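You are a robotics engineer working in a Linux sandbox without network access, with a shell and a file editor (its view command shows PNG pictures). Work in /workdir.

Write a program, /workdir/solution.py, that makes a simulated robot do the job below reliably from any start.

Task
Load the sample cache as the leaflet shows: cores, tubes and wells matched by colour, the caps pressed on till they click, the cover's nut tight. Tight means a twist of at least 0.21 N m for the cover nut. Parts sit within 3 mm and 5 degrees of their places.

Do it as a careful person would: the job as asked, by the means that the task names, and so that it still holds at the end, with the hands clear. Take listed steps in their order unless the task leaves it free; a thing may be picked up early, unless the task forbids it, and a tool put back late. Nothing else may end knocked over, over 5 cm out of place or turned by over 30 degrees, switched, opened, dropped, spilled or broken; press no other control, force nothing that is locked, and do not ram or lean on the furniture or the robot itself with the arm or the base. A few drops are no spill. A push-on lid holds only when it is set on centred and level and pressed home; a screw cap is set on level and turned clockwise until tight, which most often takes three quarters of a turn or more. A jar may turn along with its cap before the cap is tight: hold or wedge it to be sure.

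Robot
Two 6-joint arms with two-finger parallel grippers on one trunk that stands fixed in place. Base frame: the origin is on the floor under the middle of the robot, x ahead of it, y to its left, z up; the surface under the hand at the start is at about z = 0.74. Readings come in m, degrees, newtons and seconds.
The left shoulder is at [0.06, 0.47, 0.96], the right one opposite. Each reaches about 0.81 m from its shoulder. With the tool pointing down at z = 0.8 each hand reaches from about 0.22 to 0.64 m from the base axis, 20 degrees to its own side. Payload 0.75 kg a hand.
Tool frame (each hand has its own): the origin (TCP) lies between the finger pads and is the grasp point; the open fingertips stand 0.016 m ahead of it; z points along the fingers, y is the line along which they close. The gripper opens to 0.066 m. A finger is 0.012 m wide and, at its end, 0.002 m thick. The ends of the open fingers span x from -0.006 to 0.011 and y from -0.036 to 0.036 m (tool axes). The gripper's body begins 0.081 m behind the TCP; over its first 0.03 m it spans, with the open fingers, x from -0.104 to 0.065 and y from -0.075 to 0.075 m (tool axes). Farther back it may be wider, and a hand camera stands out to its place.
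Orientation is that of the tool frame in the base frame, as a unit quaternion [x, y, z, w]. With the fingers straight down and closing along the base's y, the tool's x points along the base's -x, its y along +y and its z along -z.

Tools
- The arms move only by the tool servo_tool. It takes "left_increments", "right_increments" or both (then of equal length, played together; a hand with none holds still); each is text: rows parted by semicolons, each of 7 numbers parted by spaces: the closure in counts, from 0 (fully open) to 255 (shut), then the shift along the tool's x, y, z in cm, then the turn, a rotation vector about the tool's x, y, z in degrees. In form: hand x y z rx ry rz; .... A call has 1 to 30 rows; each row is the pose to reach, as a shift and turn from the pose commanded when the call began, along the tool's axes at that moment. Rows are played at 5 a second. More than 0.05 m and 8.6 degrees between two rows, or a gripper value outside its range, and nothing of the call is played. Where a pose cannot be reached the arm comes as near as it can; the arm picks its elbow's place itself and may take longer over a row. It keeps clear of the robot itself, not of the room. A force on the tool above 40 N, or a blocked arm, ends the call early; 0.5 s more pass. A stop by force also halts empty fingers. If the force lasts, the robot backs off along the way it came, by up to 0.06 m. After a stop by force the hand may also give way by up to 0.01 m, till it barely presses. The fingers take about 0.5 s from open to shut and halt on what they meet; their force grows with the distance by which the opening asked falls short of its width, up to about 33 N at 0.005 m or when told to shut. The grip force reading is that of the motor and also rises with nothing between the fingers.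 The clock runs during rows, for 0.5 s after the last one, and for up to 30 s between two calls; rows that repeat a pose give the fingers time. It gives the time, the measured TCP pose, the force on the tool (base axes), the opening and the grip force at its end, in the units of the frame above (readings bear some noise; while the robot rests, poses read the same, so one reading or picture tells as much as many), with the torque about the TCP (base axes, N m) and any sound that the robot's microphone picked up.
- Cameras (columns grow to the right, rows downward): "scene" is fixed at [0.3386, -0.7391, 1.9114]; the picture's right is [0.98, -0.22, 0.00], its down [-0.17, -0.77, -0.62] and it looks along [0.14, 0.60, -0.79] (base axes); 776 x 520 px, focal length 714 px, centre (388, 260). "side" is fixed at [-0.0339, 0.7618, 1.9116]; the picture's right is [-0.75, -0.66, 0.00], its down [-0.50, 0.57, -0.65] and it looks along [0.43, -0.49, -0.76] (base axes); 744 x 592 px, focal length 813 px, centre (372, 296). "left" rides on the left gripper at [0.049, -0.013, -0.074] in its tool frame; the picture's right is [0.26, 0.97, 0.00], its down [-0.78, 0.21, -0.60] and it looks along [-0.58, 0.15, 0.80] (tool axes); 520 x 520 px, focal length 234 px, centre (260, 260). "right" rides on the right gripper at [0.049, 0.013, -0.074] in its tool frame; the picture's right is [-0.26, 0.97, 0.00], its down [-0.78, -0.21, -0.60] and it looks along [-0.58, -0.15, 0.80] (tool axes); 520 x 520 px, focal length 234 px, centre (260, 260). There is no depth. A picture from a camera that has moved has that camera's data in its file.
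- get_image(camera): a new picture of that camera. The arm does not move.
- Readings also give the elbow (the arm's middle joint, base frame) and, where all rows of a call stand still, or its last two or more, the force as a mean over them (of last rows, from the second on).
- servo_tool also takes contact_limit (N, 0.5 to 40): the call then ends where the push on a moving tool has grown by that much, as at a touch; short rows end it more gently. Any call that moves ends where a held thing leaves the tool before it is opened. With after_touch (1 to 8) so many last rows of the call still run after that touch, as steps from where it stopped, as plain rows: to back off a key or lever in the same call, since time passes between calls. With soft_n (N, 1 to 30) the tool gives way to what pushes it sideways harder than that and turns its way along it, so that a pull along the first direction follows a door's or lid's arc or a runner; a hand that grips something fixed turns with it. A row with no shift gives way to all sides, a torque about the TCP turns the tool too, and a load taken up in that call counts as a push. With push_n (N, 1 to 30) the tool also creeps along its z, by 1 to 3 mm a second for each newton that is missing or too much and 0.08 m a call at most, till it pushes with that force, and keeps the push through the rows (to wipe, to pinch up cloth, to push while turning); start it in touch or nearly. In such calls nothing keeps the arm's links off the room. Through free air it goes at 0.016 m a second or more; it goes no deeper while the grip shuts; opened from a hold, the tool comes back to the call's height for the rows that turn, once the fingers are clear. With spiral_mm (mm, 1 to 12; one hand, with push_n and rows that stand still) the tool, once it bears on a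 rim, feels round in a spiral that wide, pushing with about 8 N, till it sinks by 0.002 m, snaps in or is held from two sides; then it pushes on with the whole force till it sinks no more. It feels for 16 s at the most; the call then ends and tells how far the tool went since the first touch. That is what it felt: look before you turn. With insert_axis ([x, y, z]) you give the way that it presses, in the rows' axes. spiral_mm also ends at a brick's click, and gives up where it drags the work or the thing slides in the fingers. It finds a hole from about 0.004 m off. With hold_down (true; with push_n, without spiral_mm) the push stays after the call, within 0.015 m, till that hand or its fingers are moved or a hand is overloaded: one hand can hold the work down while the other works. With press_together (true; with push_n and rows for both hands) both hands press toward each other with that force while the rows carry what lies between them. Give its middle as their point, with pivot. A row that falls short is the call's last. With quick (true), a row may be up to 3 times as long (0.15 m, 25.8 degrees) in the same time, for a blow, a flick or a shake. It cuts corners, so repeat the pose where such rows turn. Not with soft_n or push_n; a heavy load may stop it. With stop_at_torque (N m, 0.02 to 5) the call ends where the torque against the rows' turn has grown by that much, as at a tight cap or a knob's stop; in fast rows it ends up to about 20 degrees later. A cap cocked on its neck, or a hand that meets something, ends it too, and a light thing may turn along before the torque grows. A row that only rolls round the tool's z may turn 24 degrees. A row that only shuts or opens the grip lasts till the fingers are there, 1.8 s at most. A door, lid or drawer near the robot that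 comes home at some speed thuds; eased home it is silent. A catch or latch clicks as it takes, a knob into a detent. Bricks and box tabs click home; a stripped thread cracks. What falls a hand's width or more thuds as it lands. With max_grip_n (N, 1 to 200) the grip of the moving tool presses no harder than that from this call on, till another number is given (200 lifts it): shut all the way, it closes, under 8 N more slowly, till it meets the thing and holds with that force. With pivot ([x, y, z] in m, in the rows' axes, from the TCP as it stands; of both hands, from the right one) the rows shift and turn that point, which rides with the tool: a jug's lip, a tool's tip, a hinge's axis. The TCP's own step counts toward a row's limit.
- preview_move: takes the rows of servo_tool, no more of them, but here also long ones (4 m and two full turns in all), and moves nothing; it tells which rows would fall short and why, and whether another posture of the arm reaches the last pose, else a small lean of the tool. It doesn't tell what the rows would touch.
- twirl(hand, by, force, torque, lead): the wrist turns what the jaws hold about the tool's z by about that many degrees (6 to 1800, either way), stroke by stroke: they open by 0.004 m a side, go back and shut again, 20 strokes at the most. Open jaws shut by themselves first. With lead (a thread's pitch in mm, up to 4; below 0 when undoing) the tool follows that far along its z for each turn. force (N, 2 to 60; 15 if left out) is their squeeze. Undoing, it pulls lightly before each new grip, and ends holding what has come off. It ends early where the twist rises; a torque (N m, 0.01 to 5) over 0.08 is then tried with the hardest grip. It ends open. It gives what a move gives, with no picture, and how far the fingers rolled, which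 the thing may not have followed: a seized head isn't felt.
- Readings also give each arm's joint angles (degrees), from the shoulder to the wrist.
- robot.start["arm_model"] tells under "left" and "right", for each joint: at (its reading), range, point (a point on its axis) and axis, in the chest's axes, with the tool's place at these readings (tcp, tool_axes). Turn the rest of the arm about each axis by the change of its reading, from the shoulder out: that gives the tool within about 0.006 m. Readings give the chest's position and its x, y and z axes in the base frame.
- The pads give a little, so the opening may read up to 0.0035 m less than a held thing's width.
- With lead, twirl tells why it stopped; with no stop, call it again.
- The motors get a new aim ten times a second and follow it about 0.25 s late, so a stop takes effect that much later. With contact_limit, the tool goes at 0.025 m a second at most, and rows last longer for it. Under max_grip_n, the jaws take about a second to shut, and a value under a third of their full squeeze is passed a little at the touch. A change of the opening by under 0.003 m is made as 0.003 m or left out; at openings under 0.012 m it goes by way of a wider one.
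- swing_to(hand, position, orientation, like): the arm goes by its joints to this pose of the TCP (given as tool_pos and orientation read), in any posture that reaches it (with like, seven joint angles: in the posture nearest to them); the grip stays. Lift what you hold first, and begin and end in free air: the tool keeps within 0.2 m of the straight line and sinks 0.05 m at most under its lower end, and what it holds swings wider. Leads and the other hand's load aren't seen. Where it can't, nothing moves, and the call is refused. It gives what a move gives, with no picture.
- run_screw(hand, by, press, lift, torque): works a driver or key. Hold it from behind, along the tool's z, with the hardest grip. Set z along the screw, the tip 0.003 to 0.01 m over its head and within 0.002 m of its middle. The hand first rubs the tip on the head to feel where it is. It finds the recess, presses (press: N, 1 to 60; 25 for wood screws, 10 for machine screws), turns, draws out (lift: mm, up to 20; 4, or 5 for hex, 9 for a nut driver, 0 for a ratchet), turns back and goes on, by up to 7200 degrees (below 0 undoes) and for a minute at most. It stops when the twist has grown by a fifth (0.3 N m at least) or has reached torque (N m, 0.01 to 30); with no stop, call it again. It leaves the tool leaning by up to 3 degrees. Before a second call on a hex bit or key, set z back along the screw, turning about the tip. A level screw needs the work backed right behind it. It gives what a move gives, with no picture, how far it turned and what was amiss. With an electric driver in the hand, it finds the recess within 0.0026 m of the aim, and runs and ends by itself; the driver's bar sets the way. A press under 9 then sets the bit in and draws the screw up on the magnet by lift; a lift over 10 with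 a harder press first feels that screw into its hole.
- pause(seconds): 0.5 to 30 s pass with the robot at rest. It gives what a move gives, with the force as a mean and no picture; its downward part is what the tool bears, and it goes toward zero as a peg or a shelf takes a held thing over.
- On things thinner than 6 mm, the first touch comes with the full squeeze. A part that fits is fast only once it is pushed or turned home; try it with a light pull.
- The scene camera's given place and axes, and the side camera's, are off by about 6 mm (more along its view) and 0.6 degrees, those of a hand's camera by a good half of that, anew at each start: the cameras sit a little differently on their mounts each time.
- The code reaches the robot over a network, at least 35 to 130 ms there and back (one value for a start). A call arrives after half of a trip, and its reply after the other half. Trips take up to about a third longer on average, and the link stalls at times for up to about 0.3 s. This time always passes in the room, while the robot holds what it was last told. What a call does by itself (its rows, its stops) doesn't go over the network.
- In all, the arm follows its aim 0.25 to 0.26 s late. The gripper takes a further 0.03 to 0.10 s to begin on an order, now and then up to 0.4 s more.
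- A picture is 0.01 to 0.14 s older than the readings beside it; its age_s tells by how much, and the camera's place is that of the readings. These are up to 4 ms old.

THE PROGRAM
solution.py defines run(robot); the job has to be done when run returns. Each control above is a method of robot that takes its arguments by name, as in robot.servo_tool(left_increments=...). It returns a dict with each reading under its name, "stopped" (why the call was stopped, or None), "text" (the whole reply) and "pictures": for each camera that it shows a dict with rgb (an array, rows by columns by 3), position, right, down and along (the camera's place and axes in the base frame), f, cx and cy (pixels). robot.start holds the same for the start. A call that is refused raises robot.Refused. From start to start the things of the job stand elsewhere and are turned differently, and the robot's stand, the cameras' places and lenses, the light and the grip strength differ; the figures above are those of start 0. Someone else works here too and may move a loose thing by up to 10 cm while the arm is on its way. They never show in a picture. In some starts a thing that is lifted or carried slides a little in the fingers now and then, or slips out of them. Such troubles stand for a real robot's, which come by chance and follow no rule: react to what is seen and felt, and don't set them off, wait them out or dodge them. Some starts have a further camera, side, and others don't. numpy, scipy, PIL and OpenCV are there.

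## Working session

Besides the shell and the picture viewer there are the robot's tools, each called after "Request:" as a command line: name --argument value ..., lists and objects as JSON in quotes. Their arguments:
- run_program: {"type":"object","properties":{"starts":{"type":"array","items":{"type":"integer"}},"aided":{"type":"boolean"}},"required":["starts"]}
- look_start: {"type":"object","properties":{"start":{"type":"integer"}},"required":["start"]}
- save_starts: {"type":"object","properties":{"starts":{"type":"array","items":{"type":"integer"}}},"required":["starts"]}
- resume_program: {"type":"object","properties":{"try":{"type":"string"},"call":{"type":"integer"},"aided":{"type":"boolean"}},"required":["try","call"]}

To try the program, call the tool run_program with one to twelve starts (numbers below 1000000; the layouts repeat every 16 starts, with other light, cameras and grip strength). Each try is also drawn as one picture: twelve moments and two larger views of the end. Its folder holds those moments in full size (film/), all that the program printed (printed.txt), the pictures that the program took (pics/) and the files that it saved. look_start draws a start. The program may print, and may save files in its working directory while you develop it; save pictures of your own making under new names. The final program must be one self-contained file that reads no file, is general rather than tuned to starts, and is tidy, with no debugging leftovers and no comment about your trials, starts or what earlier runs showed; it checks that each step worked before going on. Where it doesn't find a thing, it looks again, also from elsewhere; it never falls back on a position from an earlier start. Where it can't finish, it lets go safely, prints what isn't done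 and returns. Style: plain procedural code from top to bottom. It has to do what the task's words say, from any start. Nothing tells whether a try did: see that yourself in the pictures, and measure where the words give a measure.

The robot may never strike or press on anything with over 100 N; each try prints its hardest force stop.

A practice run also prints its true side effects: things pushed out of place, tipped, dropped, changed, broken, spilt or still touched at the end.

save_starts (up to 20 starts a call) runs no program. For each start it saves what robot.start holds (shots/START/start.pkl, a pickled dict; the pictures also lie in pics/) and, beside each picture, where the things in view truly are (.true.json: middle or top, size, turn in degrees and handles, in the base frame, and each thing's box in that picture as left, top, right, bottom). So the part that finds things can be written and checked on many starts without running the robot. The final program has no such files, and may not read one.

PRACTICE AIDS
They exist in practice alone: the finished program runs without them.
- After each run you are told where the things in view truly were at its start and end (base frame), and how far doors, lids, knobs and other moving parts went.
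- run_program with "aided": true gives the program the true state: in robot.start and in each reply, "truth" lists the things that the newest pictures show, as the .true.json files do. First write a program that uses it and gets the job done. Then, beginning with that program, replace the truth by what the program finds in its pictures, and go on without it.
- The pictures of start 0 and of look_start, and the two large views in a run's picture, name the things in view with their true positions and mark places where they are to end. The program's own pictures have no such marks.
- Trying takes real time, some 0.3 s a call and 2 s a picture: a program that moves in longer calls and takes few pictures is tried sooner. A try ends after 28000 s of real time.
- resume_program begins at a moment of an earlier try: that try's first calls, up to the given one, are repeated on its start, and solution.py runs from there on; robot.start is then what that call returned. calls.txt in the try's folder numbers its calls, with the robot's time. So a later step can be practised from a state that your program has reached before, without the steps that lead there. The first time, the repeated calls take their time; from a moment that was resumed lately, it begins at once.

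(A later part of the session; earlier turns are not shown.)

```bash
cd /workdir; cat src/g.py src/i.py; cat build.sh; cat final.py; cat dev/lib3.py
```

```text
# ---------------------------------------------------------------- the base

# Camera places (for the left hand; mirrored for the right) with the hand's heading and lean, to see all of the table.
SURVEY = (((0.26, 0.20, 1.05), -10, 8), ((0.28, 0.02, 1.05), 0, 14), ((0.35, 0.03, 0.98), 0, 10), ((0.38, 0, 0.99), -5, 35),
          ((0.37, 0.11, 1.0), 0, 30), ((0.36, 0.20, 0.98), -10, 6), ((0.48, 0.22, 0.99), -18, 18), ((0.36, 0.25, 1.0), 0, 28),
          ((0.50, 0.39, 0.99), -30, 14), ((0.36, 0.39, 1.0), -12, 27))
# Heading, lean and roll of the hand for the looks at the base that calibrate an arm.
CALIBRATION = ((0, 0, 0), (50, 30, 0), (0, 15, -90), (0, 30, -155), (0, 55, 0), (-50, 30, 0), (0, 15, 140))


def survey(hand):
    """Pictures of this hand's half of the table."""
    views = []
    for eye, heading, lean in SURVEY:
        axes = tool_axes(SIDE[hand] * heading * DEG, lean * DEG)
        q = solve(hand, np.array(eye) * [1, SIDE[hand], 1] - axes @ CAMERA_PLACE[hand], axes)
        if q is not None:
            travel(hand, q)
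            views.append(look(hand))
            see_base(views[-1])
    return views


def calibrate_arm(hand):
    for heading, lean, roll in CALIBRATION:
        top = base_pose()[0] + BASE_HEIGHT * UP
        axes = tool_axes(heading_to(hand, top) + SIDE[hand] * heading * DEG, lean * DEG) @ about_z(SIDE[hand] * roll * DEG)
        q = solve(hand, top - (0.145 + 0.0006 * lean) * axes[:, 2], axes)
        if q is not None:
            travel(hand, q)
            see_base(look(hand))


def look_from(hand, target, swerve=0.0, distance=0.09, height=0.15, skip=None):
    """A view of the target from a place that the hand can get to, or None."""
    q = viewpoint(hand, target, heading_to(hand, target) + swerve, distance, height, skip)
    if q is None:
        return None
    travel(hand, q)
    return look(hand)


def nearer_hand(p):
    return "left" if p[1] > 0 else "right"


def find_base(hand, moved=False):
    """Look at the base afresh, and from farther off and with the other hand if it is not where it was."""
    for looker, swerve, far in ((hand, 0, 1), (hand, 0.6, 1.7), (OTHER[hand], 0, 1.7), (hand, -0.6, 1.7)):
        view = look_from(looker, base_pose()[0] + 0.05 * UP, swerve, 0.1 * far, 0.15 * far)
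        if view and see_base(view, moved):
            return True
    return False


def drag_way():
    """Points from the base to its home, over bare table and clear of the parts."""
    start = base_pose()[0]
    rim = 0.054 * np.array([spin[:, 0] for spin in SPINS])
    loose = [(BODIES[part["kind"]], *part_pose(part)) for part in parts if part["frame"] == "room"]
    gap = ndimage.distance_transform_edt(room["floor"] < TABLE_Z + 4 * MM) * MAP_CELL
    best = (-np.inf,)
    for bend in plan_grid((0.3, -0.2), (0.52, 0.26), 0.02).reshape(-1, 2):
        way = np.array([start, np.r_[bend, TABLE_Z], HOME])
        points = np.vstack([np.linspace(a, b, 14) for a, b in zip(way, way[1:])])[:, None] + rim
        cells = np.rint((points[..., :2] - MAP_LOW) / MAP_CELL).astype(int)
        least = gap[cells[..., 0], cells[..., 1]].min(1)
        for solid in loose:
            if np.linalg.norm(points[:, 0] - solid[1], axis=1).min() < 0.2:
                least = np.minimum(least, distance_to(points + 0.01 * UP, *solid).min(1))
        length = np.linalg.norm(np.diff(way, axis=0), axis=1).sum()
        score = np.minimum(least, 0.02).mean() + np.minimum(least[2:], 0.015).min() - 0.04 * length
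        if score > best[0]:
            best = score, way
    way = best[1]
    return [start] + [p for a, b in zip(way, way[1:]) if np.linalg.norm(b - a) > 0.005
                      for p in np.linspace(a, b, int(np.linalg.norm(b - a) / 0.03) + 2)[1:]]


def drag_plan(way):
    """The hand and its joints along the way that hold the stud as low as there is room."""
    body, best = hand_points(0.02), (-np.inf, None, None)
    loose = [(BODIES[part["kind"]], *part_pose(part)) for part in parts if part["frame"] == "room"]
    for hand in HANDS:
        for height in (0.06, 0.075, 0.09, 0.105):
            for swerve in np.array([0, 20, -20, 40, -40]) * DEG:
                path = []
                for p in way:
                    lean = np.interp(np.linalg.norm((p - SHOULDER[hand])[:2]), [0.56, 0.73], [20, 45]) * DEG
                    axes = tool_axes(heading_to(hand, p) + swerve, lean)
                    path.append(solve(hand, p + height * UP + 2 * MM * axes[:, 2], axes))
                cost = 0.1 * height + 2 * MM * abs(swerve) + 0.02 * np.linalg.norm(way[0] - SHOULDER[hand])
                if all(q is not None for q in path) and 0.008 - cost > best[0]:
                    least = min(0.008, clearance(placed(hand, path[0], body), (bodies(), None)) + 2 * MM,
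                                *(clearance(placed(hand, q, body), (loose, None)) for q in path[1:]))
                    if least - cost > best[0]:
                        best = least - cost, hand, path
    return best[1:]


def drag_base():
    """Take the base by its stud and slide it towards its home, where both hands reach it from above."""
    way = drag_way()
    hand, path = drag_plan(way)
    if hand is None:
        return
    travel(hand, lifted(hand, path[0], 0.085))
    if not see_base(look(hand)) or np.linalg.norm(base_pose()[0] - way[0]) > 4 * MM:
        find_base(hand)
        return
    set_fingers(hand, 0.024)
    line(hand, *pose(hand, path[0]), step=0.012)
    set_fingers(hand, 0)
    lag = np.zeros(6)
    for q, last, p in zip(path[1:], way, way[1:]):
        if not 5 * MM < arm[hand]["opening"] < 11 * MM:
            break
        force = 10 * unit(p - last) + 5 * UP
        stopped = play(hand, [press(hand, q, pose(hand, q)[0], force, q - arm[hand]["q"]) + lag] * 2, step=0.008)["stopped"]
        lag[0] += 0.6 * (q - arm[hand]["q"])[0]
        if stopped:
            break
    relax(hand)
    p = pose(hand)[0]
    base_places.append(np.r_[p[:2], base_places[-1][2]])
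    set_fingers(hand, 0.024)
    rise(hand, TABLE_Z + 0.155 - p[2])
    set_fingers(hand, FULL_OPENING)
    find_base(hand, True)


def base_at_home():
    for _ in range(5):
        if np.linalg.norm(base_pose()[0] - HOME) < 0.025:
            return True
        drag_base()
    return np.linalg.norm(base_pose()[0] - HOME) < 0.05


# ---------------------------------------------------------------- the nut

PITCH, NUT_DOWN_Z, TWIST = 1.25 * MM, TABLE_Z + 110 * MM, 0.35
STROKE = 150 * DEG


def round_nut(hand, foot, spin):
    """The joints that have the fingers round the nut from straight above, with the last joint at `spin`; None if too far."""
    p = np.r_[base_pose()[0][:2], foot + 20 * MM]
    q = solve(hand, p, tool_axes(heading_to(hand, p), 0))
    return None if q is None else np.r_[q[:5], spin]


def hover_over_nut(hand, foot):
    """Bring the hand just over the nut, ready for a stroke, and look at the base from there; tells whether that worked."""
    for _ in range(3):
        q, was = round_nut(hand, foot + 0.04, -STROKE), base_pose()[0]
        if q is None:
            return False
        if travel(hand, q) and see_base(look(hand), True):
            if np.linalg.norm(base_pose()[0] - was) < 5 * MM:
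                return True
        elif find_base(hand, True) and np.linalg.norm(base_pose()[0] - was) < 5 * MM:
            return travel(hand, q)
    return False


def twist_home(hand):
    """Turn on in small steps till the twist is well over what counts as tight; gives that twist, or 0 if it does not come."""
    for _ in range(16):
        reply = roll(hand, 3 * DEG, 1 * DEG)
        say('   twist', round(arm[hand]['q'][5] / DEG, 1), reply[hand + '_moment'], reply[hand + '_wrist_force'], arm[hand]['opening'], tr(parts[-1]))
        if reply[hand + "_moment"][2] > TWIST:
            return reply[hand + "_moment"][2]
    return 0


def tighten(nut):
    """Run the nut down its stud stroke by stroke and twist it home; gives the twist, or 0 if it is not down and tight."""
    hand = nearer_hand(base_pose()[0])
    foot, resisted, twist = seat_of(nut)[2], False, 0
    if not hover_over_nut(hand, foot):
        return 0
    set_fingers(hand, 0.043)
    line(hand, *pose(hand, round_nut(hand, foot + 0.03, -STROKE)))
    for _ in range(16):
        close_in(hand, *pose(hand, round_nut(hand, foot, -STROKE)), 0.008)
        set_fingers(hand, 0)
        if not 0.024 < arm[hand]["opening"] < 0.036:
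            break
        if resisted:
            twist = twist_home(hand)
        else:
            reply = roll(hand, 2 * STROKE, 12 * DEG, stop_at_torque=0.2)
        resisted = not resisted and bool(reply["stopped"])
        foot = max(foot - PITCH * (arm[hand]["q"][5] + STROKE) / (2 * np.pi), NUT_DOWN_Z)
        say('  stroke', round((arm[hand]['q'][5] + STROKE) / DEG), reply[hand + '_moment'], reply[hand + '_wrist_force'], arm[hand]['opening'], round(foot, 4), (pose(hand)[0] - pose(hand, round_nut(hand, foot, 0))[0]) / MM, tr(nut))
        set_fingers(hand, 0.043)
        if twist:
            break
        roll(hand, -STROKE - arm[hand]["aim"][5], 23 * DEG)
        if resisted:
            swing(hand, round_nut(hand, foot, -STROKE))
    set_fingers(hand, 0.043)
    rise(hand, 0.05)
    return twist if twist and nut_is_down(nut, hand) else 0


def nut_is_down(nut, hand):
    """Look from the side whether the nut has come down onto the cover."""
    foot = np.r_[base_pose()[0][:2], NUT_DOWN_Z]
    for swerve in (0.7, -0.7, 0):
        view = look_from(hand, foot, swerve, 0.14, 0.1, nut)
        if view and see_base(view, True):
            foot[:2] = base_pose()[0][:2]
            spread = np.r_[np.array([0.5, 0.5, 2]) * MM, [1 * DEG] * 3]
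            fits = [fit_shape([aim_view(view)], nut, foot + lift * MM * UP, np.eye(3), spread, (4, 3, 2, 1.5))
                    for lift in range(0, 10, 3)]
            fit = max(fits, key=lambda fit: fit["score"])
            say('  down?', [(round(float(f['score']), 2), round((f['p'][2] - NUT_DOWN_Z) / MM, 1)) for f in fits])
            if fit["support"] > 0.5 and fit["p"][2] < NUT_DOWN_Z + 2.5 * MM:
                return True
    return False


# ---------------------------------------------------------------- the job


def get_ready():
    """Find everything, bring the base within easy reach and calibrate both arms on it; tells whether that worked."""
    for hand in HANDS:
        park(hand)
    look_round()
    if not base_places or not base_at_home():
        return False
    for hand in HANDS:
        calibrate_arm(hand)
    look_round()
    return True


def load_cache():
    """Mount the parts in the leaflet's order, of each kind the handiest first; tells whether all are in place."""
    for kind in SEATS:
        waiting = [part for part in parts if part["kind"] == kind and part["frame"] != "base"]
        while waiting:
            part = min(waiting, key=lambda part: np.linalg.norm(part["p"] - HOME) + 1 - upright(part) if part["frame"] else 9)
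            if kind in ("tube", "core", "cap"):
                taken = [other["well"] for other in parts if other["kind"] == kind and other["frame"] == "base"]
                part["well"] = part["colour"] or next(colour for colour in COLOURS if colour not in taken)
            if not mount(part):
                return False
            waiting = [other for other in waiting if other is not part]
    return True


def run(robot):
    link["robot"] = robot
    note(robot.start)
    twist = 0
    try:
        if get_ready() and load_cache():
            twist = tighten(parts[-1])
    except robot.Refused as refusal:
        print("The robot refused a move: %s" % refusal)
    for hand in HANDS:
        if load_of(hand):
            set_aside(load_of(hand))
        park(hand)
    missing = [" ".join(filter(None, (part["colour"], part["kind"]))) for part in parts if part["frame"] != "base"]
    if missing:
        print("Not done. Not in place: " + ", ".join(missing) + ".")
    elif not twist:
        print("Not done. The cover nut is not known to be tight.")
    else:
        print("The cache is loaded, the caps have clicked and the nut is twisted down with %.2f N m." % twist)
#!/bin/bash
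# usage: build.sh main.py  (development build)
cd /workdir; cat src/[a-y].py dev/dbg.py dev/$1 > solution.py; python3 -m py_compile solution.py && wc -l solution.py
import re,glob
out=[]
for f in sorted(glob.glob('/workdir/src/[a-y].py')):
    for l in open(f).read().split('\n'):
        if re.search(r"\bsay\(|\bDEBUG\b|'dbg'|link\['false'\]|checkpoint\(",l): continue
        out.append(l)
s='\n'.join(out)
s=re.sub(r'\n{2,}(# -{20,})',r'\n\n\n\1',s); s=re.sub(r'\n{4,}','\n\n\n',s); s=re.sub(r'([^\n])\n\n?(def )',r'\1\n\n\n\2',s)
open('/workdir/solution.py','w').write(s.strip()+'\n')
exec(open('/workdir/dev/lib2.py').read())
def say(*a): print(*a)
DEBUG=False
def q_of(d,name,near):
    hand=name.split('_')[1]; J=json.load(open(f'/workdir/runs/{d}/pics/{name}.json'))
    C=np.array([J['right'],J['down'],J['along']]).T; u,_,vt=np.linalg.svd(C); C=u@vt
    A=C@CAMERA_AXES[hand].T; p=np.array(J['position'])-A@CAMERA_PLACE[hand]
    return inverse(hand,p,A,near),J
def view_of(d,name,J):
    return make_view(name.split('_')[1],dict(J,rgb=cv2.imread(f'/workdir/runs/{d}/pics/{name}.png')[...,::-1].copy()))
```

```bash
cd /workdir; cat src/a.py src/b.py
```

```text
import cv2
import numpy as np
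from scipy import ndimage
from scipy.spatial import cKDTree
from scipy.spatial.transform import Rotation

DEG = np.pi / 180
MM = 0.001
UP = np.array([0.0, 0.0, 1.0])
HANDS = ("left", "right")
OTHER = {"left": "right", "right": "left"}

# ---------------------------------------------------------------- the arms

SHOULDER = {"left": np.array([0.06, 0.47, 0.96]), "right": np.array([0.06, -0.47, 0.96])}
JOINT_SIGN = {"left": np.array([-1, 1, 1, -1, 1, -1]), "right": np.ones(6)}
JOINT_LOW = np.array([-170, -95, 22, -165, -100, -165]) * DEG
JOINT_HIGH = np.array([170, 66, 165, 165, 120, 165]) * DEG
STIFFNESS = np.array([80, 260, 280, 170, 170, 170])
FULL_OPENING = 0.066

# An arm's errors: six joint offsets, the shift and turn of its camera, and the shift and turn of its stand.
ERROR_SPREAD = np.r_[np.array([1, 0.4, 0.4, 3, 2, 2.5]) * DEG, [3.5 * MM] * 3, [0.35 * DEG] * 3,
                     np.array([5, 4, 2]) * MM, np.array([0.3, 0.3, 0.01]) * DEG]

arm = {hand: {"closure": 0, "error": np.zeros(18)} for hand in HANDS}
link = {}


def turn(vector):
    return cv2.Rodrigues(np.asarray(vector, float))[0]


def turn_vector(matrix):
    return Rotation.from_matrix(matrix).as_rotvec()


def about_y(angle):
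    c, s = np.cos(angle), np.sin(angle)
    return np.array([[c, 0, s], [0, 1, 0], [-s, 0, c]])


def about_z(angle):
    c, s = np.cos(angle), np.sin(angle)
    return np.array([[c, -s, 0], [s, c, 0], [0, 0, 1]])


def unit(vector):
    return vector / np.linalg.norm(vector, axis=-1, keepdims=True)


def wrap(angle):
    return (angle + np.pi) % (2 * np.pi) - np.pi


def tool_axes(heading, lean):
    """Fingers down, leaning towards the heading; with a positive lean the camera hangs below."""
    return about_z(heading) @ about_y(np.pi - lean)


def heading_to(hand, point):
    return np.arctan2(point[1] - SHOULDER[hand][1], point[0] - SHOULDER[hand][0])


def chain(hand, q):
    """The tool's place and axes, and each joint's axis with a point on it."""
    waist = about_z(q[0])
    upper = waist @ about_y(q[1])
    fore = upper @ about_y(q[2])
    rolled = fore @ about_z(q[3])
    tool = rolled @ about_y(q[4]) @ about_z(q[5])
    shoulder = SHOULDER[hand]
    elbow = shoulder + upper @ [0.06, 0, 0.3]
    wrist = elbow + 0.3 * fore[:, 2]
    axes = np.array([UP, upper[:, 1], fore[:, 1], fore[:, 2], rolled[:, 1], tool[:, 2]])
    return wrist + 0.2 * tool[:, 2], tool, axes, np.array([shoulder, shoulder, elbow, wrist, wrist, wrist])


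def inverse(hand, p, axes, near):
    """Joint angles for a tool pose, with the forearm rolled as little from `near` as it can be."""
    wrist = p - 0.2 * axes[:, 2] - SHOULDER[hand]
    upper, crook = np.hypot(0.06, 0.3), np.arctan2(0.06, 0.3)
    cosine = (wrist @ wrist - upper ** 2 - 0.09) / (0.6 * upper)
    if abs(cosine) > 1:
        return None
    bend = np.arccos(cosine)
    waist = np.arctan2(wrist[1], wrist[0])
    lift = np.arctan2(np.hypot(*wrist[:2]), wrist[2]) - np.arctan2(0.3 * np.sin(bend), upper + 0.3 * np.cos(bend))
    m = (about_z(waist) @ about_y(lift + bend)).T @ axes
    roll, pitch, spin = np.arctan2(m[1, 2], m[0, 2]), np.arccos(np.clip(m[2, 2], -1, 1)), np.arctan2(m[2, 1], -m[2, 0])
    if abs(wrap(roll - near[3])) > np.pi / 2:
        roll, pitch, spin = wrap(roll + np.pi), -pitch, wrap(spin + np.pi)
    return np.array([waist, lift - crook, bend + crook, roll, pitch, spin])


def pose(hand, q=None):
    """Where the tool truly is at these joint readings."""
    error = arm[hand]["error"]
    p, axes = chain(hand, (arm[hand]["q"] if q is None else q) + error[:6])[:2]
    stand = turn(error[15:])
    return SHOULDER[hand] + error[12:15] + stand @ (p - SHOULDER[hand]), stand @ axes


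def solve(hand, p, axes, near=np.zeros(6)):
    """The joint readings that truly put the tool at this pose, or None."""
    error = arm[hand]["error"]
    stand = turn(-error[15:])
    q = inverse(hand, SHOULDER[hand] + stand @ (p - SHOULDER[hand] - error[12:15]), stand @ axes, near)
    if q is None:
        return None
    q = q - error[:6]
    return q if (q > JOINT_LOW).all() and (q < JOINT_HIGH).all() else None


def slack(q):
    """How far each joint sags under the arm's weight, and how far friction holds it back."""
    p, _, axes, points = chain("left", q)
    moment = 0.45 * np.cross(UP, p - points[3])
    elbow = 0.495 * np.sin(q[1] + q[2]) + axes[2] @ moment
    weight = np.array([0, 0.78 * np.sin(q[1] + 0.1974) + elbow, elbow, axes[3] @ moment, axes[4] @ moment, 0])
    sag = weight * [0, 1.17, 0.85, 4, 2, 0]
    friction = np.array([0.13, 0.18, 0.18, 0.17, 0.22, 0.17]) + np.abs(weight) * [0, 0.66, 0.5, 0, 0, 0]
    return sag * DEG, friction * DEG


def note(reply):
    """Take the readings of a reply over."""
    for hand in HANDS:
        angles = np.delete(reply[hand + "_joint angles"], 2) * DEG * JOINT_SIGN[hand]
        axes = Rotation.from_quat(reply[hand + "_orientation"]).as_matrix()
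        q = inverse(hand, np.array(reply[hand + "_tool_pos"]), axes, angles)
        exact = q is not None and np.abs(q - angles).max() < 0.5 * DEG
        arm[hand].update(q=q if exact else angles, opening=reply[hand + "_grip_width"])
        if "aim" not in arm[hand]:
            arm[hand]["aim"] = arm[hand]["q"] - slack(arm[hand]["q"])[0]
    return reply


def play(hand, commands, step=0.03, **options):
    """Send joint commands as tool rows, with rows put in where two lie far apart."""
    state = arm[hand]
    path = [state["aim"]]
    for q in commands:
        start = path[-1]
        (p0, axes0), (p1, axes1) = chain(hand, start)[:2], chain(hand, q)[:2]
        size = max(np.linalg.norm(p1 - p0) / step, np.linalg.norm(turn_vector(axes0.T @ axes1)) / (6 * DEG),
                   np.abs(q - start).max() / (5 * DEG), np.abs(q - start).sum() / (14 * DEG))
        count = int(size) + 1
        path += [start + (q - start) * (i + 1) / count for i in range(count)]
    heard = ""
    for first in range(1, len(path), 30):
        p0, axes0 = chain(hand, state["aim"])[:2]
        rows = []
        for q in path[first:first + 30]:
            p, axes = chain(hand, q)[:2]
            numbers = np.r_[(p - p0) @ axes0 * 100, turn_vector(axes0.T @ axes) / DEG]
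            rows.append("%d " % state["closure"] + " ".join("%.4f" % n for n in numbers))
        reply = note(link["robot"].servo_tool(**{hand + "_increments": ";".join(rows)}, **options))
        heard += reply["text"]
        state["aim"] = q
        if reply["stopped"]:
            state["aim"] = state["q"] - slack(state["q"])[0]
            break
    return dict(reply, text=heard)


def follow(hand, path, **options):
    """Take the joints along a path, leading each by its sag and, while it moves, by its friction."""
    commands, last, way = [], arm[hand]["q"], np.zeros(6)
    for q in path:
        moves = np.abs(q - last) > 0.02 * DEG
        way, last = np.where(moves, np.sign(q - last), way), np.where(moves, q, last)
        sag, friction = slack(q)
        commands.append(q - sag + friction * way)
    return play(hand, commands + [commands[-1], q - sag], **options)


def swing(hand, goal, rest=True):
    """Go to the joint readings `goal`, all joints evenly; this also makes the commanded pose known anew."""
    sag, friction = slack(goal)
    change = goal - arm[hand]["q"]
    q = goal - sag + friction * np.sign(change) * (np.abs(change) > 0.1 * DEG)
    p, axes = chain(hand, q)[:2]
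    try:
        reply = note(link["robot"].swing_to(hand=hand, position=p.tolist(), orientation=Rotation.from_matrix(axes).as_quat().tolist(),
                                            like=np.insert(q * JOINT_SIGN[hand] / DEG, 2, 0).tolist()))
    except link["robot"].Refused:
        return not follow(hand, [goal])["stopped"]
    arm[hand]["aim"] = arm[hand]["q"] - sag if reply["stopped"] else q
    if rest and not reply["stopped"]:
        play(hand, [q, goal - sag])
    return not reply["stopped"]


def line(hand, p, axes, step=0.015, **options):
    """Go straight to a tool pose, as far as the arm reaches."""
    path = [arm[hand]["q"]]
    p0, axes0 = pose(hand)
    spin = turn_vector(axes0.T @ axes)
    count = int(max(np.linalg.norm(p - p0) / step, np.linalg.norm(spin) / (4 * DEG))) + 1
    for share in np.arange(1, count + 1) / count:
        q = solve(hand, p0 + (p - p0) * share, axes0 @ turn(spin * share), path[-1])
        if q is not None and np.abs(q - path[-1]).max() < 45 * DEG:
            path.append(q)
    return follow(hand, path[1:] or path, **options)


def press(hand, q, point, force, way=None):
    """The command that takes the joints to q, the given way, while the hand pushes with this force at this point."""
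    _, _, axes, points = chain(hand, q)
    give = np.cross(axes, point - points) @ force / STIFFNESS
    sag, friction = slack(q)
    return q - sag + give + np.clip(give if way is None else way, -friction, friction)


def relax(hand):
    """Stay where the hand is, without pushing."""
    q = arm[hand]["q"]
    return play(hand, [q - slack(q)[0]] * 2, step=0.008)


def set_fingers(hand, opening, **options):
    arm[hand]["closure"] = int(np.clip(255 * (1 - opening / FULL_OPENING), 0, 255))
    return play(hand, [arm[hand]["aim"]] * 2, **options)


def roll(hand, angle, step, **options):
    """Turn the hand about its own axis, clockwise as seen from the wrist."""
    state = arm[hand]
    angles = np.linspace(0, angle / DEG, int(abs(angle) / step) + 2)[1:]
    rows = ";".join("%d 0 0 0 0 0 %.2f" % (state["closure"], a) for a in angles)
    reply = note(link["robot"].servo_tool(**{hand + "_increments": rows}, **options))
    state["aim"] = state["q"] - slack(state["q"])[0] if reply["stopped"] else state["aim"] + [0, 0, 0, 0, 0, angle]
    return reply


# ---------------------------------------------------------------- the things and the room between them

TABLE_Z, BOARD_Z, HOLDER_Z = 0.740, 0.748, 0.764
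PLATFORM_X, PLATFORM_Z = 0.2, 0.83
COLOURS = ("red", "green", "black")

# A shape is a list of parallel cylinders: x, y, radius, bottom, top. SHAPES are what is seen, BODIES what is touched.
WELLS = {colour: 35 * MM * about_z(i * 120 * DEG)[:, 0] for i, colour in enumerate(COLOURS)}
SHAPES = {kind: np.array(rows) * MM for kind, rows in {
    "base": [[0, 0, 54, 32, 32], [0, 0, 4, 32, 105]] + [[*well[:2] / MM, 16.4, 32.55, 32.55] for well in WELLS.values()],
    "tube": [[0, 0, 9.6, 0, 59.3], [0, 0, 9.4, 59.3, 70.4], [0, 0, 7.2, 70.4, 70.4]],
    "core": [[0, 0, 5.8, 0, 58]],
    "cap": [[0, 0, 12, 0, 23.8]],
    "spacer": [[0, 0, 7.9, 0, 61.3], [0, 0, 4.2, 61.3, 61.3]],
    "cover": [[0, 0, 50, 4, 4], [0, 0, 12.5, 4, 16.3], [0, 0, 4.2, 16.3, 16.3]],
    "nut": [[0, 0, 16.5, 16, 16], [0, 0, 6.5, 16, 16], [0, 0, 4.2, 16, 16]]}.items()}
BODIES = {kind: np.array(rows) * MM for kind, rows in {
    "base": [[0, 0, 54, 0, 32], [0, 0, 4, 32, 125]], "tube": [[0, 0, 9.6, 0, 70.4]], "core": [[0, 0, 5.8, 0, 58]],
    "cap": [[0, 0, 12, 0, 23.8]], "spacer": [[0, 0, 7.9, 0, 61.3]], "cover": [[0, 0, 50, 0, 4], [0, 0, 12.5, 4, 16.3]],
    "nut": [[0, 0, 16.5, 0, 16]]}.items()}
LENGTH = {kind: body[-1, 4] for kind, body in BODIES.items()}
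WIDTH = {kind: 2 * body[-1, 2] for kind, body in BODIES.items()}
BASE_HEIGHT, STUD_TOP = BODIES["base"][0, 4], TABLE_Z + BODIES["base"][1, 4]

# The hand in mm. A finger's cross-sections: z, the span in x and the span outwards from the opening. Then its boxes.
FINGER_SECTIONS = ((17, -2.5, 7.5, 0, 2), (-34, -21.5, 19, 3.2, 25), (-46, -27, 28, 4, 29), (-72, -20, 20, 5, 29))
HAND_BOXES = (((-24, 24), (-77, 77), (-102, -71)), ((30, 65), (-36, 36), (-100, -67)),
              ((-116, -20), (-28, 28), (-138, -91)), ((-42, 30), (-40, 40), (-215, -100)))

MAP_LOW, MAP_HIGH, MAP_CELL = np.array([0.1, -0.65]), np.array([0.85, 0.65]), 2.5 * MM

# A part's pose is in the "room", in a hand or on the "base", as its frame says; with no frame its place is not known.
KIT = {"tube": COLOURS, "core": COLOURS, "cap": [None] * 3, "spacer": [None], "cover": [None], "nut": [None]}
parts = [{"kind": kind, "colour": colour, "frame": None, "misses": 0} for kind, colours in KIT.items() for colour in colours]
base_places = []
room = {}


def base_pose():
    x, y, yaw = base_places[-1]
    return np.array([x, y, TABLE_Z]), about_z(yaw)


def part_pose(part):
    if part["frame"] == "room":
        return part["p"], part["axes"]
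    p, axes = base_pose() if part["frame"] == "base" else pose(part["frame"])
    return p + axes @ part["p"], axes @ part["axes"]


def put(part, frame, p, axes):
    """Note a part's pose in the room as one that rides with this frame."""
    origin, frame_axes = part_pose({"frame": frame, "p": np.zeros(3), "axes": np.eye(3)})
    part.update(frame=frame, p=(p - origin) @ frame_axes, axes=frame_axes.T @ axes)


def load_of(hand):
    return next((part for part in parts if part["frame"] == hand), None)


def axes_along(direction):
    """Axes with z along this direction and y level."""
    return about_z(np.arctan2(direction[1], direction[0])) @ about_y(np.arccos(np.clip(direction[2], -1, 1)))


def bodies(skip=None):
    """The body and pose of the base and of every part."""
    found = [(BODIES[part["kind"]], *part_pose(part)) for part in parts if part["frame"] and part is not skip]
    return found + [(BODIES["base"], *base_pose())] if base_places else found


def floor_at(points, layer="floor"):
    """The height under these points: of the hard "ground", or of the "floor" with all that is heaped on it."""
    if layer not in room:
        return np.full(points.shape[:-1], TABLE_Z)
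    cells = np.clip(np.rint((points[..., :2] - MAP_LOW) / MAP_CELL).astype(int), 0, np.array(room[layer].shape) - 1)
    return room[layer][cells[..., 0], cells[..., 1]]


def hand_pieces(opening):
    """The hand as convex pieces of eight corners each, in the tool's frame; the first six are the fingers."""
    pieces = []
    for side in (-1, 1):
        sections = [[(x, side * (opening / 2 / MM + y), z) for x in (x0, x1) for y in (y0, y1)]
                    for z, x0, x1, y0, y1 in FINGER_SECTIONS]
        pieces += [near + far for near, far in zip(sections, sections[1:])]
    pieces += [[(x, y, z) for z in zs for x in xs for y in ys] for xs, ys, zs in HAND_BOXES]
    return np.array(pieces) * MM


def hand_points(opening):
    """Points all over the hand's surface, close together on the fingers."""
    points = []
    for i, piece in enumerate(hand_pieces(opening)):
        corners = piece.reshape(2, 2, 2, 3)
        spacing = np.array([4, 9, 9] if i < 6 else [14, 14, 14]) * MM
        counts = (np.linalg.norm(piece[[4, 2, 1]] - piece[0], axis=1) / spacing).astype(int) + 2
        shares = np.stack(np.meshgrid(*[np.linspace(0, 1, n) for n in counts], indexing="ij"), -1).reshape(-1, 3)
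        shares = shares[(shares % 1 == 0).any(1)]
        a, b, c = (np.c_[1 - share, share] for share in shares.T)
        points.append(np.einsum("na,nb,nc,abcd->nd", a, b, c, corners))
    return np.vstack(points)


def body_points(body):
    angles = np.arange(12) * 30 * DEG
    return np.array([(radius * np.cos(a), radius * np.sin(a), z) for _, _, radius, bottom, top in body
                     for z in np.linspace(bottom, top, 4) for a in angles])


def distance_to(points, body, p, axes):
    """How far each point lies outside of a body; below zero inside."""
    local = (points - p) @ axes
    off_axis = np.hypot(local[..., 0], local[..., 1])
    nearest = np.inf
    for _, _, radius, bottom, top in body:
        out, over = off_axis - radius, np.maximum(bottom - local[..., 2], local[..., 2] - top)
        nearest = np.minimum(nearest, np.where((out > 0) & (over > 0), np.hypot(out, over), np.maximum(out, over)))
    return nearest


def hand_body(hand):
    """Points of the hand and of what it holds, in the tool's frame."""
    points = hand_points(arm[hand]["opening"])
    load = load_of(hand)
    return points if load is None else np.vstack([points, load["p"] + body_points(BODIES[load["kind"]]) @ load["axes"].T])


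def placed(hand, q, body):
    """The points of a hand's body in the room, and points round its forearm."""
    p, axes = pose(hand, q)
    _, _, joint_axes, joints = chain(hand, q)
    across = np.array([joint_axes[2], np.cross(joint_axes[2], joint_axes[3])])
    forearm = np.linspace(joints[2], joints[3], 12)[:, None] + 0.04 * np.vstack([across, -across])
    return np.vstack([p + body @ axes.T, forearm.reshape(-1, 3)])


def surroundings(hand, shifts=(0,)):
    """What a hand has to keep clear of: the things, and the other arm at these heights from where it is."""
    other = OTHER[hand]
    points = placed(other, arm[other]["q"], hand_body(other))
    return bodies(load_of(hand)), cKDTree(np.vstack([points + shift * UP for shift in shifts]))


def arm_gap(points, other):
    return other.query(points[::3], distance_upper_bound=0.06)[0].min() - 0.025


def clearance(points, around):
    """The least room round these points; room over the floor counts threefold, as it is better known."""
    solids, other = around
    least = 3 * (points[:, 2] - floor_at(points)).min()
    low = points[points[:, 2] < TABLE_Z + 0.25]
    if len(low):
        corner, far_corner = low.min(0), low.max(0)
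        for body, p, axes in solids:
            middle = p + axes[:, 2] * body[-1, 4] / 2
            if np.linalg.norm(middle - np.clip(middle, corner, far_corner)) < np.hypot(body[0, 2], body[-1, 4] / 2) + 0.02:
                least = min(least, distance_to(low, body, p, axes).min())
    return least if other is None else min(least, arm_gap(points, other))
```

```bash
cd /workdir; grep -n "SPINS =" src/*.py; grep -n -i "stop\|BLOCKED\|^==\|  base\|   in \| off " runs/024_start828/out.txt | sed -n '1,400p' | awk 'NR>=40 && NR<=150' | cut -c1-170
```

```text
src/e.py:129:SPINS = [about_z(angle) for angle in np.arange(0, 360, 10) * DEG]
85:  ! 342 servo_tool stopped in row 13 (left hand): the force on the tool passed its limit at 44 N (the readings are from after the stop); the commanded pose is now the 
86:   in [  6.12 -17.3   43.34] [-1.7, 1.9, 2.8]
87:   BLOCKED
88:== tube black left call 343
90:  base left 2 [0.05 0.69 0.58]
95:    off [  6.92 -10.64  36.65]
96:    off [  7.3  -11.9   36.73]
97:    off [  7.77 -12.43  36.4 ]
98:  ! 360 servo_tool stopped in row 12 (left hand): the force on the tool passed its limit at 44 N (the readings are from after the stop); the commanded pose is now the 
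99:   in [  8.69 -17.08  47.58] [-0.7, 2.5, 4.3]
100:   BLOCKED
101:== tube black left call 361
103:  base right 2 [ 0.21 -0.28 -0.07]
107:    off [  5.88 -10.14  39.  ]
108:    off [  6.43 -11.32  39.42]
109:    off [  6.44 -12.3   39.23]
110:  ! 378 servo_tool stopped in row 12 (left hand): the force on the tool passed its limit at 43 N (the readings are from after the stop); the commanded pose is now the
111:   in [  6.83 -16.64  50.29] [-0.7, 1.6, 3.8]
112:   BLOCKED
113:== tube black left call 379
115:  base right 2 [ 0.75  0.35 -0.23]
119:    off [  7.38 -13.05  41.89]
120:    off [  7.53 -13.55  41.82]
121:    off [  7.6  -14.35  41.82]
122:  ! 396 servo_tool stopped in row 14 (left hand): the force on the tool passed its limit at 49 N (the readings are from after the stop); the commanded pose is now the
123:   in [  8.31 -16.69  53.06] [-1.4, 1.9, 3.4]
124:   BLOCKED
125:== tube black left call 397
127:  base right 2 [-0.11  0.57 -0.07]
131:  ! 411 servo_tool stopped in row 10 (left hand): the force on the tool passed its limit at 45 N (the readings are from after the stop); the commanded pose is now the
132:    off [  9.19 -12.09  41.63]
133:  ! 412 servo_tool stopped in row 11 (left hand): the force on the tool passed its limit at 48 N (the readings are from after the stop); the commanded pose is now the
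134:   in [  7.53 -17.4   52.03] [-1.5, 2.2, 4.1]
135:   BLOCKED
136:== tube black left call 413
138:  base right 2 [-0.21  0.11  0.  ]
142:  ! 427 servo_tool stopped in row 11 (left hand): the force on the tool passed its limit at 40 N (the readings are from after the stop); the commanded pose is now the
143:    off [  8.17 -10.55  42.9 ]
144:  ! 428 servo_tool stopped in row 11 (left hand): the force on the tool passed its limit at 46 N (the readings are from after the stop); the commanded pose is now the
145:   in [ 10.24 -16.96  53.43] [-1.2, 2.0, 2.7]
146:   BLOCKED
147:== tube black left call 429
149:  base right 2 [ 0.48  0.39 -0.09]
153:    off [  9.7  -13.59  41.84]
154:  ! 444 servo_tool stopped in row 13 (left hand): the force on the tool passed its limit at 40 N (the readings are from after the stop); the commanded pose is now the
155:    off [  9.44 -14.28  42.55]
156:  ! 445 servo_tool stopped in row 12 (left hand): the force on the tool passed its limit at 46 N (the readings are from after the stop); the commanded pose is now the
157:   in [  9.64 -17.11  53.1 ] [-1.7, 2.2, 1.6]
158:   BLOCKED
159:== tube black left call 446
161:== tube black None call 453
163:== tube black room call 516
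166:    off [-1.15  1.86  0.14]
167:    off [-2.13  1.44 -2.05]
168:    off [ 0.21  1.42 -0.76]
170:== tube black left call 531
172:  base right 2 [ 0.05 -0.17 -0.04]
176:    off [  4.26 -12.23  34.06]
177:    off [  4.56 -13.41  33.97]
178:    off [  3.84 -13.01  33.36]
179:   in [  6.37 -18.49  34.05] [-4.4, 2.5, 22.9]
180:   BLOCKED
181:== tube black left call 547
183:  base left 2 [0.13 0.49 0.68]
188:    off [ 2.66 -7.18 23.63]
189:    off [ 3.37 -8.16 23.54]
190:    off [ 3.36 -8.64 23.61]
191:   in [  5.06 -15.63  30.43] [-2.9, 2.4, 20.3]
192:   BLOCKED
193:== tube black left call 565
195:  base left 2 [ 0.14 -0.13  0.28]
199:== tube black left call 578
200:  base left 2 [0.01 0.26 0.24]
204:== tube black left call 583
205:  base left 2 [-0.09 -0.06 -0.15]
209:== tube black left call 588
210:  base left 2 [ 0.07 -0.01  0.04]
214:== tube black left call 593
215:  base left 2 [-0.11  0.11  0.29]
219:== tube black left call 598
221:== tube black None call 605
223:== tube black room call 667
226:    off [-1.28  1.41 -0.48]
227:    off [-1.76  0.11 -0.79]
228:    off [-0.62  0.71  0.21]
230:== tube black left call 682
232:  base right 2 [ 0.42 -0.07 -0.18]
235:== tube black left call 693
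236:  base right 2 [0.18 0.26 0.23]
240:== tube black left call 698
243:== tube black room call 708
246:    off [0.2  0.37 0.98]
248:== tube black left call 722
250:  base left 2 [ 0.33 -0.05  0.45]
255:    off [ 3.81 -9.7  30.4 ]
256:    off [ 3.88 -9.92 30.34]
257:    off [  4.13 -10.04  30.16]
258:   in [  5.35 -16.47  36.98] [-2.3, 2.5, 26.2]
259:   BLOCKED
260:== tube black left call 738
262:  base left 2 [ 0.65 -0.01  0.33]
267:    off [  5.57 -10.23  29.27]
268:    off [  5.84 -10.45  29.  ]
269:    off [  5.58 -11.15  29.02]
270:   in [  7.14 -17.91  35.61] [0.8, 0.3, 27.1]
271:   BLOCKED
272:== tube black left call 756
274:  base left 2 [-0.12  0.19  0.38]
279:    off [ 6.27 -5.46 29.54]
280:    off [ 6.16 -6.74 29.51]
281:    off [ 5.72 -7.94 29.43]
```

```bash
cd /workdir; cat src/e.py; cat dev/dbg.py; cat dev/m4.py; cat dev/m7.py
```

```text
# ---------------------------------------------------------------- getting about

HOME = np.array([0.30, 0.0, TABLE_Z])
SIDE = {"left": 1, "right": -1}
ROOMY, TIGHT = 6 * MM, 2 * MM


def raised(hand, q, height):
    """The joints for the same pose so much higher, drawn in a little where the arm is too short."""
    p, axes = pose(hand, q)
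    inward = unit((SHOULDER[hand] - p) * [1, 1, 0])
    for pull in (0, 0.1, 0.2, 0.4, 0.7):
        higher = solve(hand, p + height * (UP + pull * inward), axes, q)
        if higher is not None and np.abs(higher - q).max() < 50 * DEG and higher[4] * np.sign(q[4]) > 10 * DEG:
            return higher
    return None


def lifted(hand, q, height):
    """As raised, but by the shoulder alone where the wrist would have to flip."""
    if height <= 0:
        return q
    higher = raised(hand, q, height)
    return q - [0, height / np.linalg.norm((pose(hand, q)[0] - SHOULDER[hand])[:2]), 0, 0, 0, 0] if higher is None else higher


def rise(hand, height, step=0.015):
    return line(hand, *pose(hand, lifted(hand, arm[hand]["q"], height)), step=step)


def drawn_in(hand, q):
    """The joints for the same pose nearer to the arm's own side, if it can be had."""
    p, axes = pose(hand, q)
    nearer = solve(hand, p + [0, 0.1 * SIDE[hand], 0], axes, q)
    return q if nearer is None or abs(p[1]) > 0.2 or np.abs(nearer - q).max() > 40 * DEG else nearer


def route(hand, goal):
    """Two poses to swing between, over the present one and over the goal; beside them if the other arm is in the way."""
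    body, around = hand_body(hand)[::2], surroundings(hand)
    ends, best = (arm[hand]["q"], goal), None
    for aside in (False, True):
        for level in TABLE_Z + np.array([0.075, 0.11, 0.15, 0.19, 0.24]):
            rises = ((q, level - placed(hand, q, body)[:, 2].min()) for q in ends)
            a, b = (lifted(hand, q, height) if height > 8 * MM else q for q, height in rises)
            if aside:
                a, b = drawn_in(hand, a), drawn_in(hand, b)
            steps = np.linspace(a, b, int(np.abs(b - a).max() / (3 * DEG)) + 2)
            climbs = (placed(hand, q, body) for q in np.linspace(ends, [a, b], 5)[1:].reshape(-1, 6))
            least = min(*(clearance(placed(hand, q, body), around) for q in steps),
                        *(clearance(points, around) if aside else arm_gap(points, around[1]) for points in climbs))
            if best is None or least > best[2] + 3 * MM:
                best = a, b, least
            if least > 15 * MM:
                return a, b
    if best[2] < 10 * MM: say('  NOTE tight route', hand, round(best[2] / MM), link['robot'].n)
    return best[:2]


def travel(hand, goal):
    """Go up, across and down to the joint readings `goal`; the other hand makes room first if it is empty."""
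    if load_of(OTHER[hand]) is None:
        park(OTHER[hand])
    a, b = route(hand, goal)
    if a is not arm[hand]["q"] and line(hand, *pose(hand, a), step=0.025)["stopped"]:
        return False
    if not swing(hand, b, b is goal):
        return False
    return b is goal or not line(hand, *pose(hand, goal), step=0.02)["stopped"]


def park(hand):
    """Take a hand out of the way."""
    p = np.array([0.29, 0.36 * SIDE[hand], 1.0])
    if np.linalg.norm(pose(hand)[0] - p) > 0.03:
        a, b = route(hand, solve(hand, p, tool_axes(heading_to(hand, p), 0)))
        if a is not arm[hand]["q"]:
            line(hand, *pose(hand, a), step=0.025)
        swing(hand, b, False)


def strain(q):
    """A cost for postures that are stretched, twisted or near a straight wrist, on the scale of room round the hand."""
    degrees = np.abs(q) / DEG
    return (max(42 - degrees[2], 0) * 0.1 + max(40 - degrees[4], 0) * 0.08 + degrees[3] * 0.008 + degrees[5] * 0.003) * MM


def best_pose(hand, choices, body, around, roomy=ROOMY, tight=TIGHT):
    """Of the choices (cost, place, axes), the one with the most room for its cost: its score and its joints."""
    reached = []
    for cost, p, axes in choices:
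        if axes[2, 2] < -0.55 and abs(axes[2, 1]) < 0.21:
            q = solve(hand, p, axes)
            if q is not None and abs(q[4]) > 18 * DEG:
                reached.append((cost + strain(q), q))
    best = -np.inf, None
    for cost, q in sorted(reached, key=lambda entry: entry[0]):
        if roomy - cost <= best[0]:
            break
        least = min(clearance(placed(hand, q, body), around), roomy)
        if least >= tight and least - cost > best[0] and raised(hand, q, 0.025) is not None:
            best = least - cost, q
    return best


def viewpoint(hand, target, heading, distance, height, skip=None):
    """Joints that bring the camera about so far from the target and so high over it, looking along about this heading."""
    choices = []
    for swerve in np.arange(-180, 180, 12) * DEG:
        for farther in (1, 1.25, 1.5):
            eye = target + farther * (height * UP - distance * about_z(heading + swerve)[:, 0])
            line_of_sight = target + np.outer([-0.015, 0, 0.015], UP)
            covered = sum(hidden((line_of_sight - p) @ axes, (eye - p) @ axes, body, 3 * MM).sum() for body, p, axes in bodies(skip))
            for less in (0, 14 * DEG):
                axes = tool_axes(heading + swerve, np.arctan2(distance, height) - 24 * DEG - less)
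                cost = (abs(swerve) * 5 + less * 4 + (farther - 1) * 8 + covered * 2) * MM
                choices.append((cost, eye - axes @ CAMERA_PLACE[hand], axes))
    around = surroundings(hand, (0.03, 0, -0.03, -0.06, -0.09) if load_of(OTHER[hand]) else (0,))
    return best_pose(hand, choices, hand_body(hand)[::2], around, 25 * MM, 15 * MM)[1]


# ---------------------------------------------------------------- choosing grips

# The part's axis crosses the fingers here, near their tips; and so far below the part's top, best first.
GRIP_POINT = np.array([0, 0, 12]) * MM
GRIP_DEPTHS = {"tube": (15, 10), "core": (12,), "cap": (14, 10), "spacer": (15,), "cover": (5,), "nut": (8.5,)}
SPINS = [about_z(angle) for angle in np.arange(0, 360, 10) * DEG]


def tool_choices(grip, targets):
    """The tool poses that bring a part held as `grip` to one of the targets (cost, place, axes), spun at will."""
    choices = []
    for cost, p, part_axes in targets:
        for spin in SPINS:
            axes = part_axes @ spin @ grip["axes"].T
            choices.append((cost, p - axes @ grip["p"], axes))
    return choices


def grips(part, leans, skews):
    """Ways to hold a part, each as its pose in the tool's frame, cheapest first; a skewed grip swivels the part as it shuts."""
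    kind, found = part["kind"], []
    depths = list(GRIP_DEPTHS[kind])
    if not upright(part) and LENGTH[kind] > 0.03:
        depths += [LENGTH[kind] / MM * share for share in (0.4, 0.55, 0.7, 0.85)]
    for lean, skew in ((lean, skew) for lean in leans for skew in skews):
        axes = tool_axes(0, lean * DEG).T @ turn([skew * DEG, 0, 0])
        cos, sin = np.abs(axes[1, 1:])
        across = min(WIDTH[kind] * cos + LENGTH[kind] * sin, (WIDTH[kind] + 15 * MM * sin) / (cos + 1e-9))
        for rank, depth in enumerate([LENGTH[kind] / MM / 2] if skew else depths):
            cost = (0.025 * abs(min(abs(lean), 180 - abs(lean)) - 12) + 0.6 * (lean < 0) + 0.3 * rank + 0.05 * abs(skew)) * MM
            found.append({"cost": cost, "axes": axes, "p": GRIP_POINT - axes[:, 2] * (LENGTH[kind] - depth * MM),
                          "opening": across + 10 * MM})
    return sorted(found, key=lambda grip: grip["cost"])


def upright(part):
    return part_pose(part)[1][2, 2] > np.cos(5 * DEG)


def pick_pose(hand, part, grip, around, near=None):
    """The best way to take a part with this grip; with `near`, of those that are turned about as at these joints."""
    lifts = (0,) if upright(part) else (0, 2 * MM, 4 * MM)
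    choices = tool_choices(grip, [(0.4 * lift, part["p"] + lift * UP, axes_along(part["axes"][:, 2])) for lift in lifts])
    if near is not None:
        choices = [choice for choice in choices if np.trace(choice[2].T @ pose(hand, near)[1]) > 1 + 2 * np.cos(16 * DEG)]
    return best_pose(hand, choices, hand_points(grip["opening"]), around, tight=TIGHT if near is None else 0)


def drop_pose(hand, kind, grip, targets, around):
    return best_pose(hand, tool_choices(grip, targets), hand_points(WIDTH[kind] + 7 * MM), around)


def plan_move(part, targets, leans, skews=(0,)):
    """The hand, the grip and the joints to pick a part with so that it can be put at one of the targets, or None."""
    best = {"score": -np.inf}
    for hand in sorted(HANDS, key=lambda h: np.linalg.norm(part["p"] - SHOULDER[h])):
        if np.linalg.norm((part["p"] - SHOULDER[hand])[:2]) > 0.8:
            continue
        around = bodies(part), None
        for grip in grips(part, leans, skews):
            if ROOMY - grip["cost"] <= best["score"] + 0.5 * MM:
                break
            score, q = pick_pose(hand, part, grip, around)
            if score - grip["cost"] > best["score"]:
                score = min(score, drop_pose(hand, part["kind"], grip, targets, around)[0]) - grip["cost"]
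                if score > best["score"]:
                    best = {"score": score, "hand": hand, "grip": grip, "q": q}
    return best if "hand" in best else None

# ======== development harness
import pickle, time, traceback
np.set_printoptions(precision=2, suppress=True, linewidth=200)
LOG = []
OUT = open('out.txt', 'w')
def say(*a):
    print(*a, file=OUT, flush=True)
class Spy:
    def __init__(s, robot):
        s.robot = robot; s.start = robot.start; s.Refused = robot.Refused; s.n = 0; s.t0 = time.time()
    def __getattr__(s, name):
        def call(**kw):
            r = getattr(s.robot, name)(**kw); s.n += 1
            q = {k: v for k, v in r.items() if k != 'pictures'}
            q['pictures'] = {c: {k: v for k, v in P.items() if k != 'rgb'} for c, P in r.get('pictures', {}).items()}
            LOG.append((s.n, name, kw, q, {h: {k: (v.copy() if isinstance(v, np.ndarray) else v) for k, v in arm[h].items() if k in ('q', 'aim', 'error', 'opening', 'closure')} for h in HANDS}))
            if r.get('stopped'): say('  !', s.n, name, r['stopped'][:200])
            extra = [l for l in r['text'].split('\n') if l and not l.startswith(('time', 'left_', 'right_', 'chest', 'left joints', 'right joints', 'stop'))]
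            if extra and name != 'get_image': say('  >', s.n, name, extra)
            return r
        return call
def true(name):
    r = link['robot'].get_image(camera='scene')
    return [t for t in r['truth'] if t['name'] == name]
def checkpoint():
    import os
    os.makedirs('ck',exist_ok=True)
    pickle.dump((arm,parts,base_places,sightings,{k:v for k,v in room.items() if k!='views'},{k:v for k,v in link.items() if k!='robot'}),open('ck/%d.pkl'%link['robot'].n,'wb'))
def restore():
    if link['robot'].start['time']<1: return False
    f=open('/workdir/dev/resume.txt').read().strip(); a,p,b,s,r,l=pickle.load(open(f,'rb'))
    for h in HANDS: arm[h].update(a[h])
    parts[:]=p; base_places[:]=b; sightings[:]=s; room.update(r); link.update(l); link['robot'].n=int(f.split('/')[-1][:-4]); return True
def run(robot):
    link['robot'] = Spy(robot); note(robot.start)
    try:
        main()
    except Exception:
        say(traceback.format_exc()); print(traceback.format_exc()[-600:])
    finally:
        pickle.dump((LOG, {h: arm[h]['error'] for h in HANDS}, base_places, link.get('keep')), open('log.pkl', 'wb'))
        say('calls', link['robot'].n, 'real', round(time.time() - link['robot'].t0))
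NAMES={'red tube':('tube','red'),'green tube':('tube','green'),'black tube':('tube','black'),'red sandstone core':('core','red'),'green olivine core':('core','green'),'black basalt core':('core','black'),'seal cap':('cap',None),'brass spacer':('spacer',None),'cache cover':('cover',None),'cover nut':('nut',None)}
DEBUG=False
def known():
    K=link.setdefault('known',{}); rs=[link['robot'].start] if not K else []
    for r in rs+[l[3] for l in LOG[link.get('kn',0):] if l[1]=='get_image']+[l[3] for l in LOG[-1:]]:
        for t in r.get('truth') or []:
            if t['name']=='seal cap': K.setdefault('caps',[]).append(t); K['caps']=K['caps'][-12:]
            else: K[t['name']]=t
    link['kn']=len(LOG); return K
def truth_of(part):
    K=known()
    if 'cache base' not in K or not part['frame']: return None
    off=np.r_[base_pose()[0][:2]-K['cache base']['centre'][:2],0]; c=middle_of(part)
    C=K.get('caps',[]) if part['kind']=='cap' else [t for n,t in K.items() if NAMES.get(n)==(part['kind'],part['colour'])]
    if not C: return None
    t=min(C,key=lambda t:np.linalg.norm(t['centre']+off-c)); return (t['centre']+off-c)/MM,t,K['cache base']
def tr(part):
    r=truth_of(part)
    return 'truth %s tilt %s z %s base %s %s'%(np.round(r[0],1),r[1]['tilt'],r[1]['foot_top_z'],r[2]['centre'][:2],r[2]['yaw']) if r else ''
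def stock_report():
    out=[]
    for p in parts:
        r=truth_of(p) if base_places else None
        out.append('%s%s:%s'%((p['colour'] or '')[:1],p['kind'],p['frame'] and ('%.2f/%s'%(p['dbg'][3],'%.1f'%np.linalg.norm(r[0]) if r else '?') if p['frame']=='room' else p['frame'])))
    return ' '.join(out)+' call %d'%link['robot'].n
def main():
    link['kn']=0
    if restore(): link['kn']=0; ok=True
    else: ok=get_ready()
    held=[p for p in parts if p['frame'] in HANDS]
    ok=ok and all(mount(p) for p in held) and load_cache()
    if ok:
        say('== tighten call',link['robot'].n); checkpoint(); ok=tighten(parts[-1])
    for hand in HANDS:
        if load_of(hand): set_aside(load_of(hand))
        park(hand)
    say('RESULT',ok,[(p['colour'],p['kind']) for p in parts if p['frame']!='base']); print('RESULT',ok)
NAMES={'red tube':('tube','red'),'green tube':('tube','green'),'black tube':('tube','black'),'red sandstone core':('core','red'),'green olivine core':('core','green'),'black basalt core':('core','black'),'seal cap':('cap',None),'brass spacer':('spacer',None),'cache cover':('cover',None),'cover nut':('nut',None)}
DEBUG=False
def known():
    K=link.setdefault('known',{}); rs=[link['robot'].start] if not K else []
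    for r in rs+[l[3] for l in LOG[link.get('kn',0):] if l[1]=='get_image']+[l[3] for l in LOG[-1:]]:
        for t in r.get('truth') or []:
            if t['name']=='seal cap': K.setdefault('caps',[]).append(t); K['caps']=K['caps'][-12:]
            else: K[t['name']]=t
    link['kn']=len(LOG); return K
def truth_of(part):
    K=known()
    if 'cache base' not in K or not part['frame']: return None
    off=np.r_[base_pose()[0][:2]-K['cache base']['centre'][:2],0]; c=middle_of(part)
    C=K.get('caps',[]) if part['kind']=='cap' else [t for n,t in K.items() if NAMES.get(n)==(part['kind'],part['colour'])]
    if not C: return None
    t=min(C,key=lambda t:np.linalg.norm(t['centre']+off-c)); return (t['centre']+off-c)/MM,t,K['cache base']
def tr(part):
    r=truth_of(part)
    return 'truth %s tilt %s z %s base %s %s'%(np.round(r[0],1),r[1]['tilt'],r[1]['foot_top_z'],r[2]['centre'][:2],r[2]['yaw']) if r else ''
def stock_report():
    out=[]
    for p in parts:
        r=truth_of(p) if base_places else None
        out.append('%s%s:%s'%((p['colour'] or '')[:1],p['kind'],p['frame'] and ('%.2f/%s'%(p['dbg'][3],'%.1f'%np.linalg.norm(r[0]) if r else '?') if p['frame']=='room' else p['frame'])))
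    return ' '.join(out)+' call %d'%link['robot'].n
def main():
    link['kn']=0
    if restore(): link['kn']=0; ok=True
    else: ok=get_ready()
    held=[p for p in parts if p['frame'] in HANDS]
    ok=ok and all(mount(p) for p in held) and load_cache()
    if ok:
        say('== tighten call',link['robot'].n); checkpoint(); ok=tighten(parts[-1])
    for hand in HANDS:
        if load_of(hand): set_aside(load_of(hand))
        park(hand)
    say('RESULT',ok,[(p['colour'],p['kind']) for p in parts if p['frame']!='base']); print('RESULT',ok)

_plan_for=plan_for
def plan_for(part):
    if abs(part['axes'][2,2])<.15 and part['kind'] in ('cap','tube','spacer') and part.get('forced',0)<2:
        if 'skew' not in part:
            k=link['k'+part['kind']]=link.get('k'+part['kind'],-1)+1
            part['skew']=((70,90) if part['kind']=='cap' else (52,40))[k%2]
        if 'was' not in part or np.linalg.norm(part['was']-middle_of(part))<.02:
            part['was']=middle_of(part); part['forced']=part.get('forced',0)+1
            plan=plan_move(part,lay_targets(part),[l*s for l in (40,50,60,120,130,140) for s in (1,-1)],(part['skew'],-part['skew']))
            say('  NOTE forced skew',part['kind'],part['skew'],plan is not None)
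            if plan: return plan
    return _plan_for(part)
```

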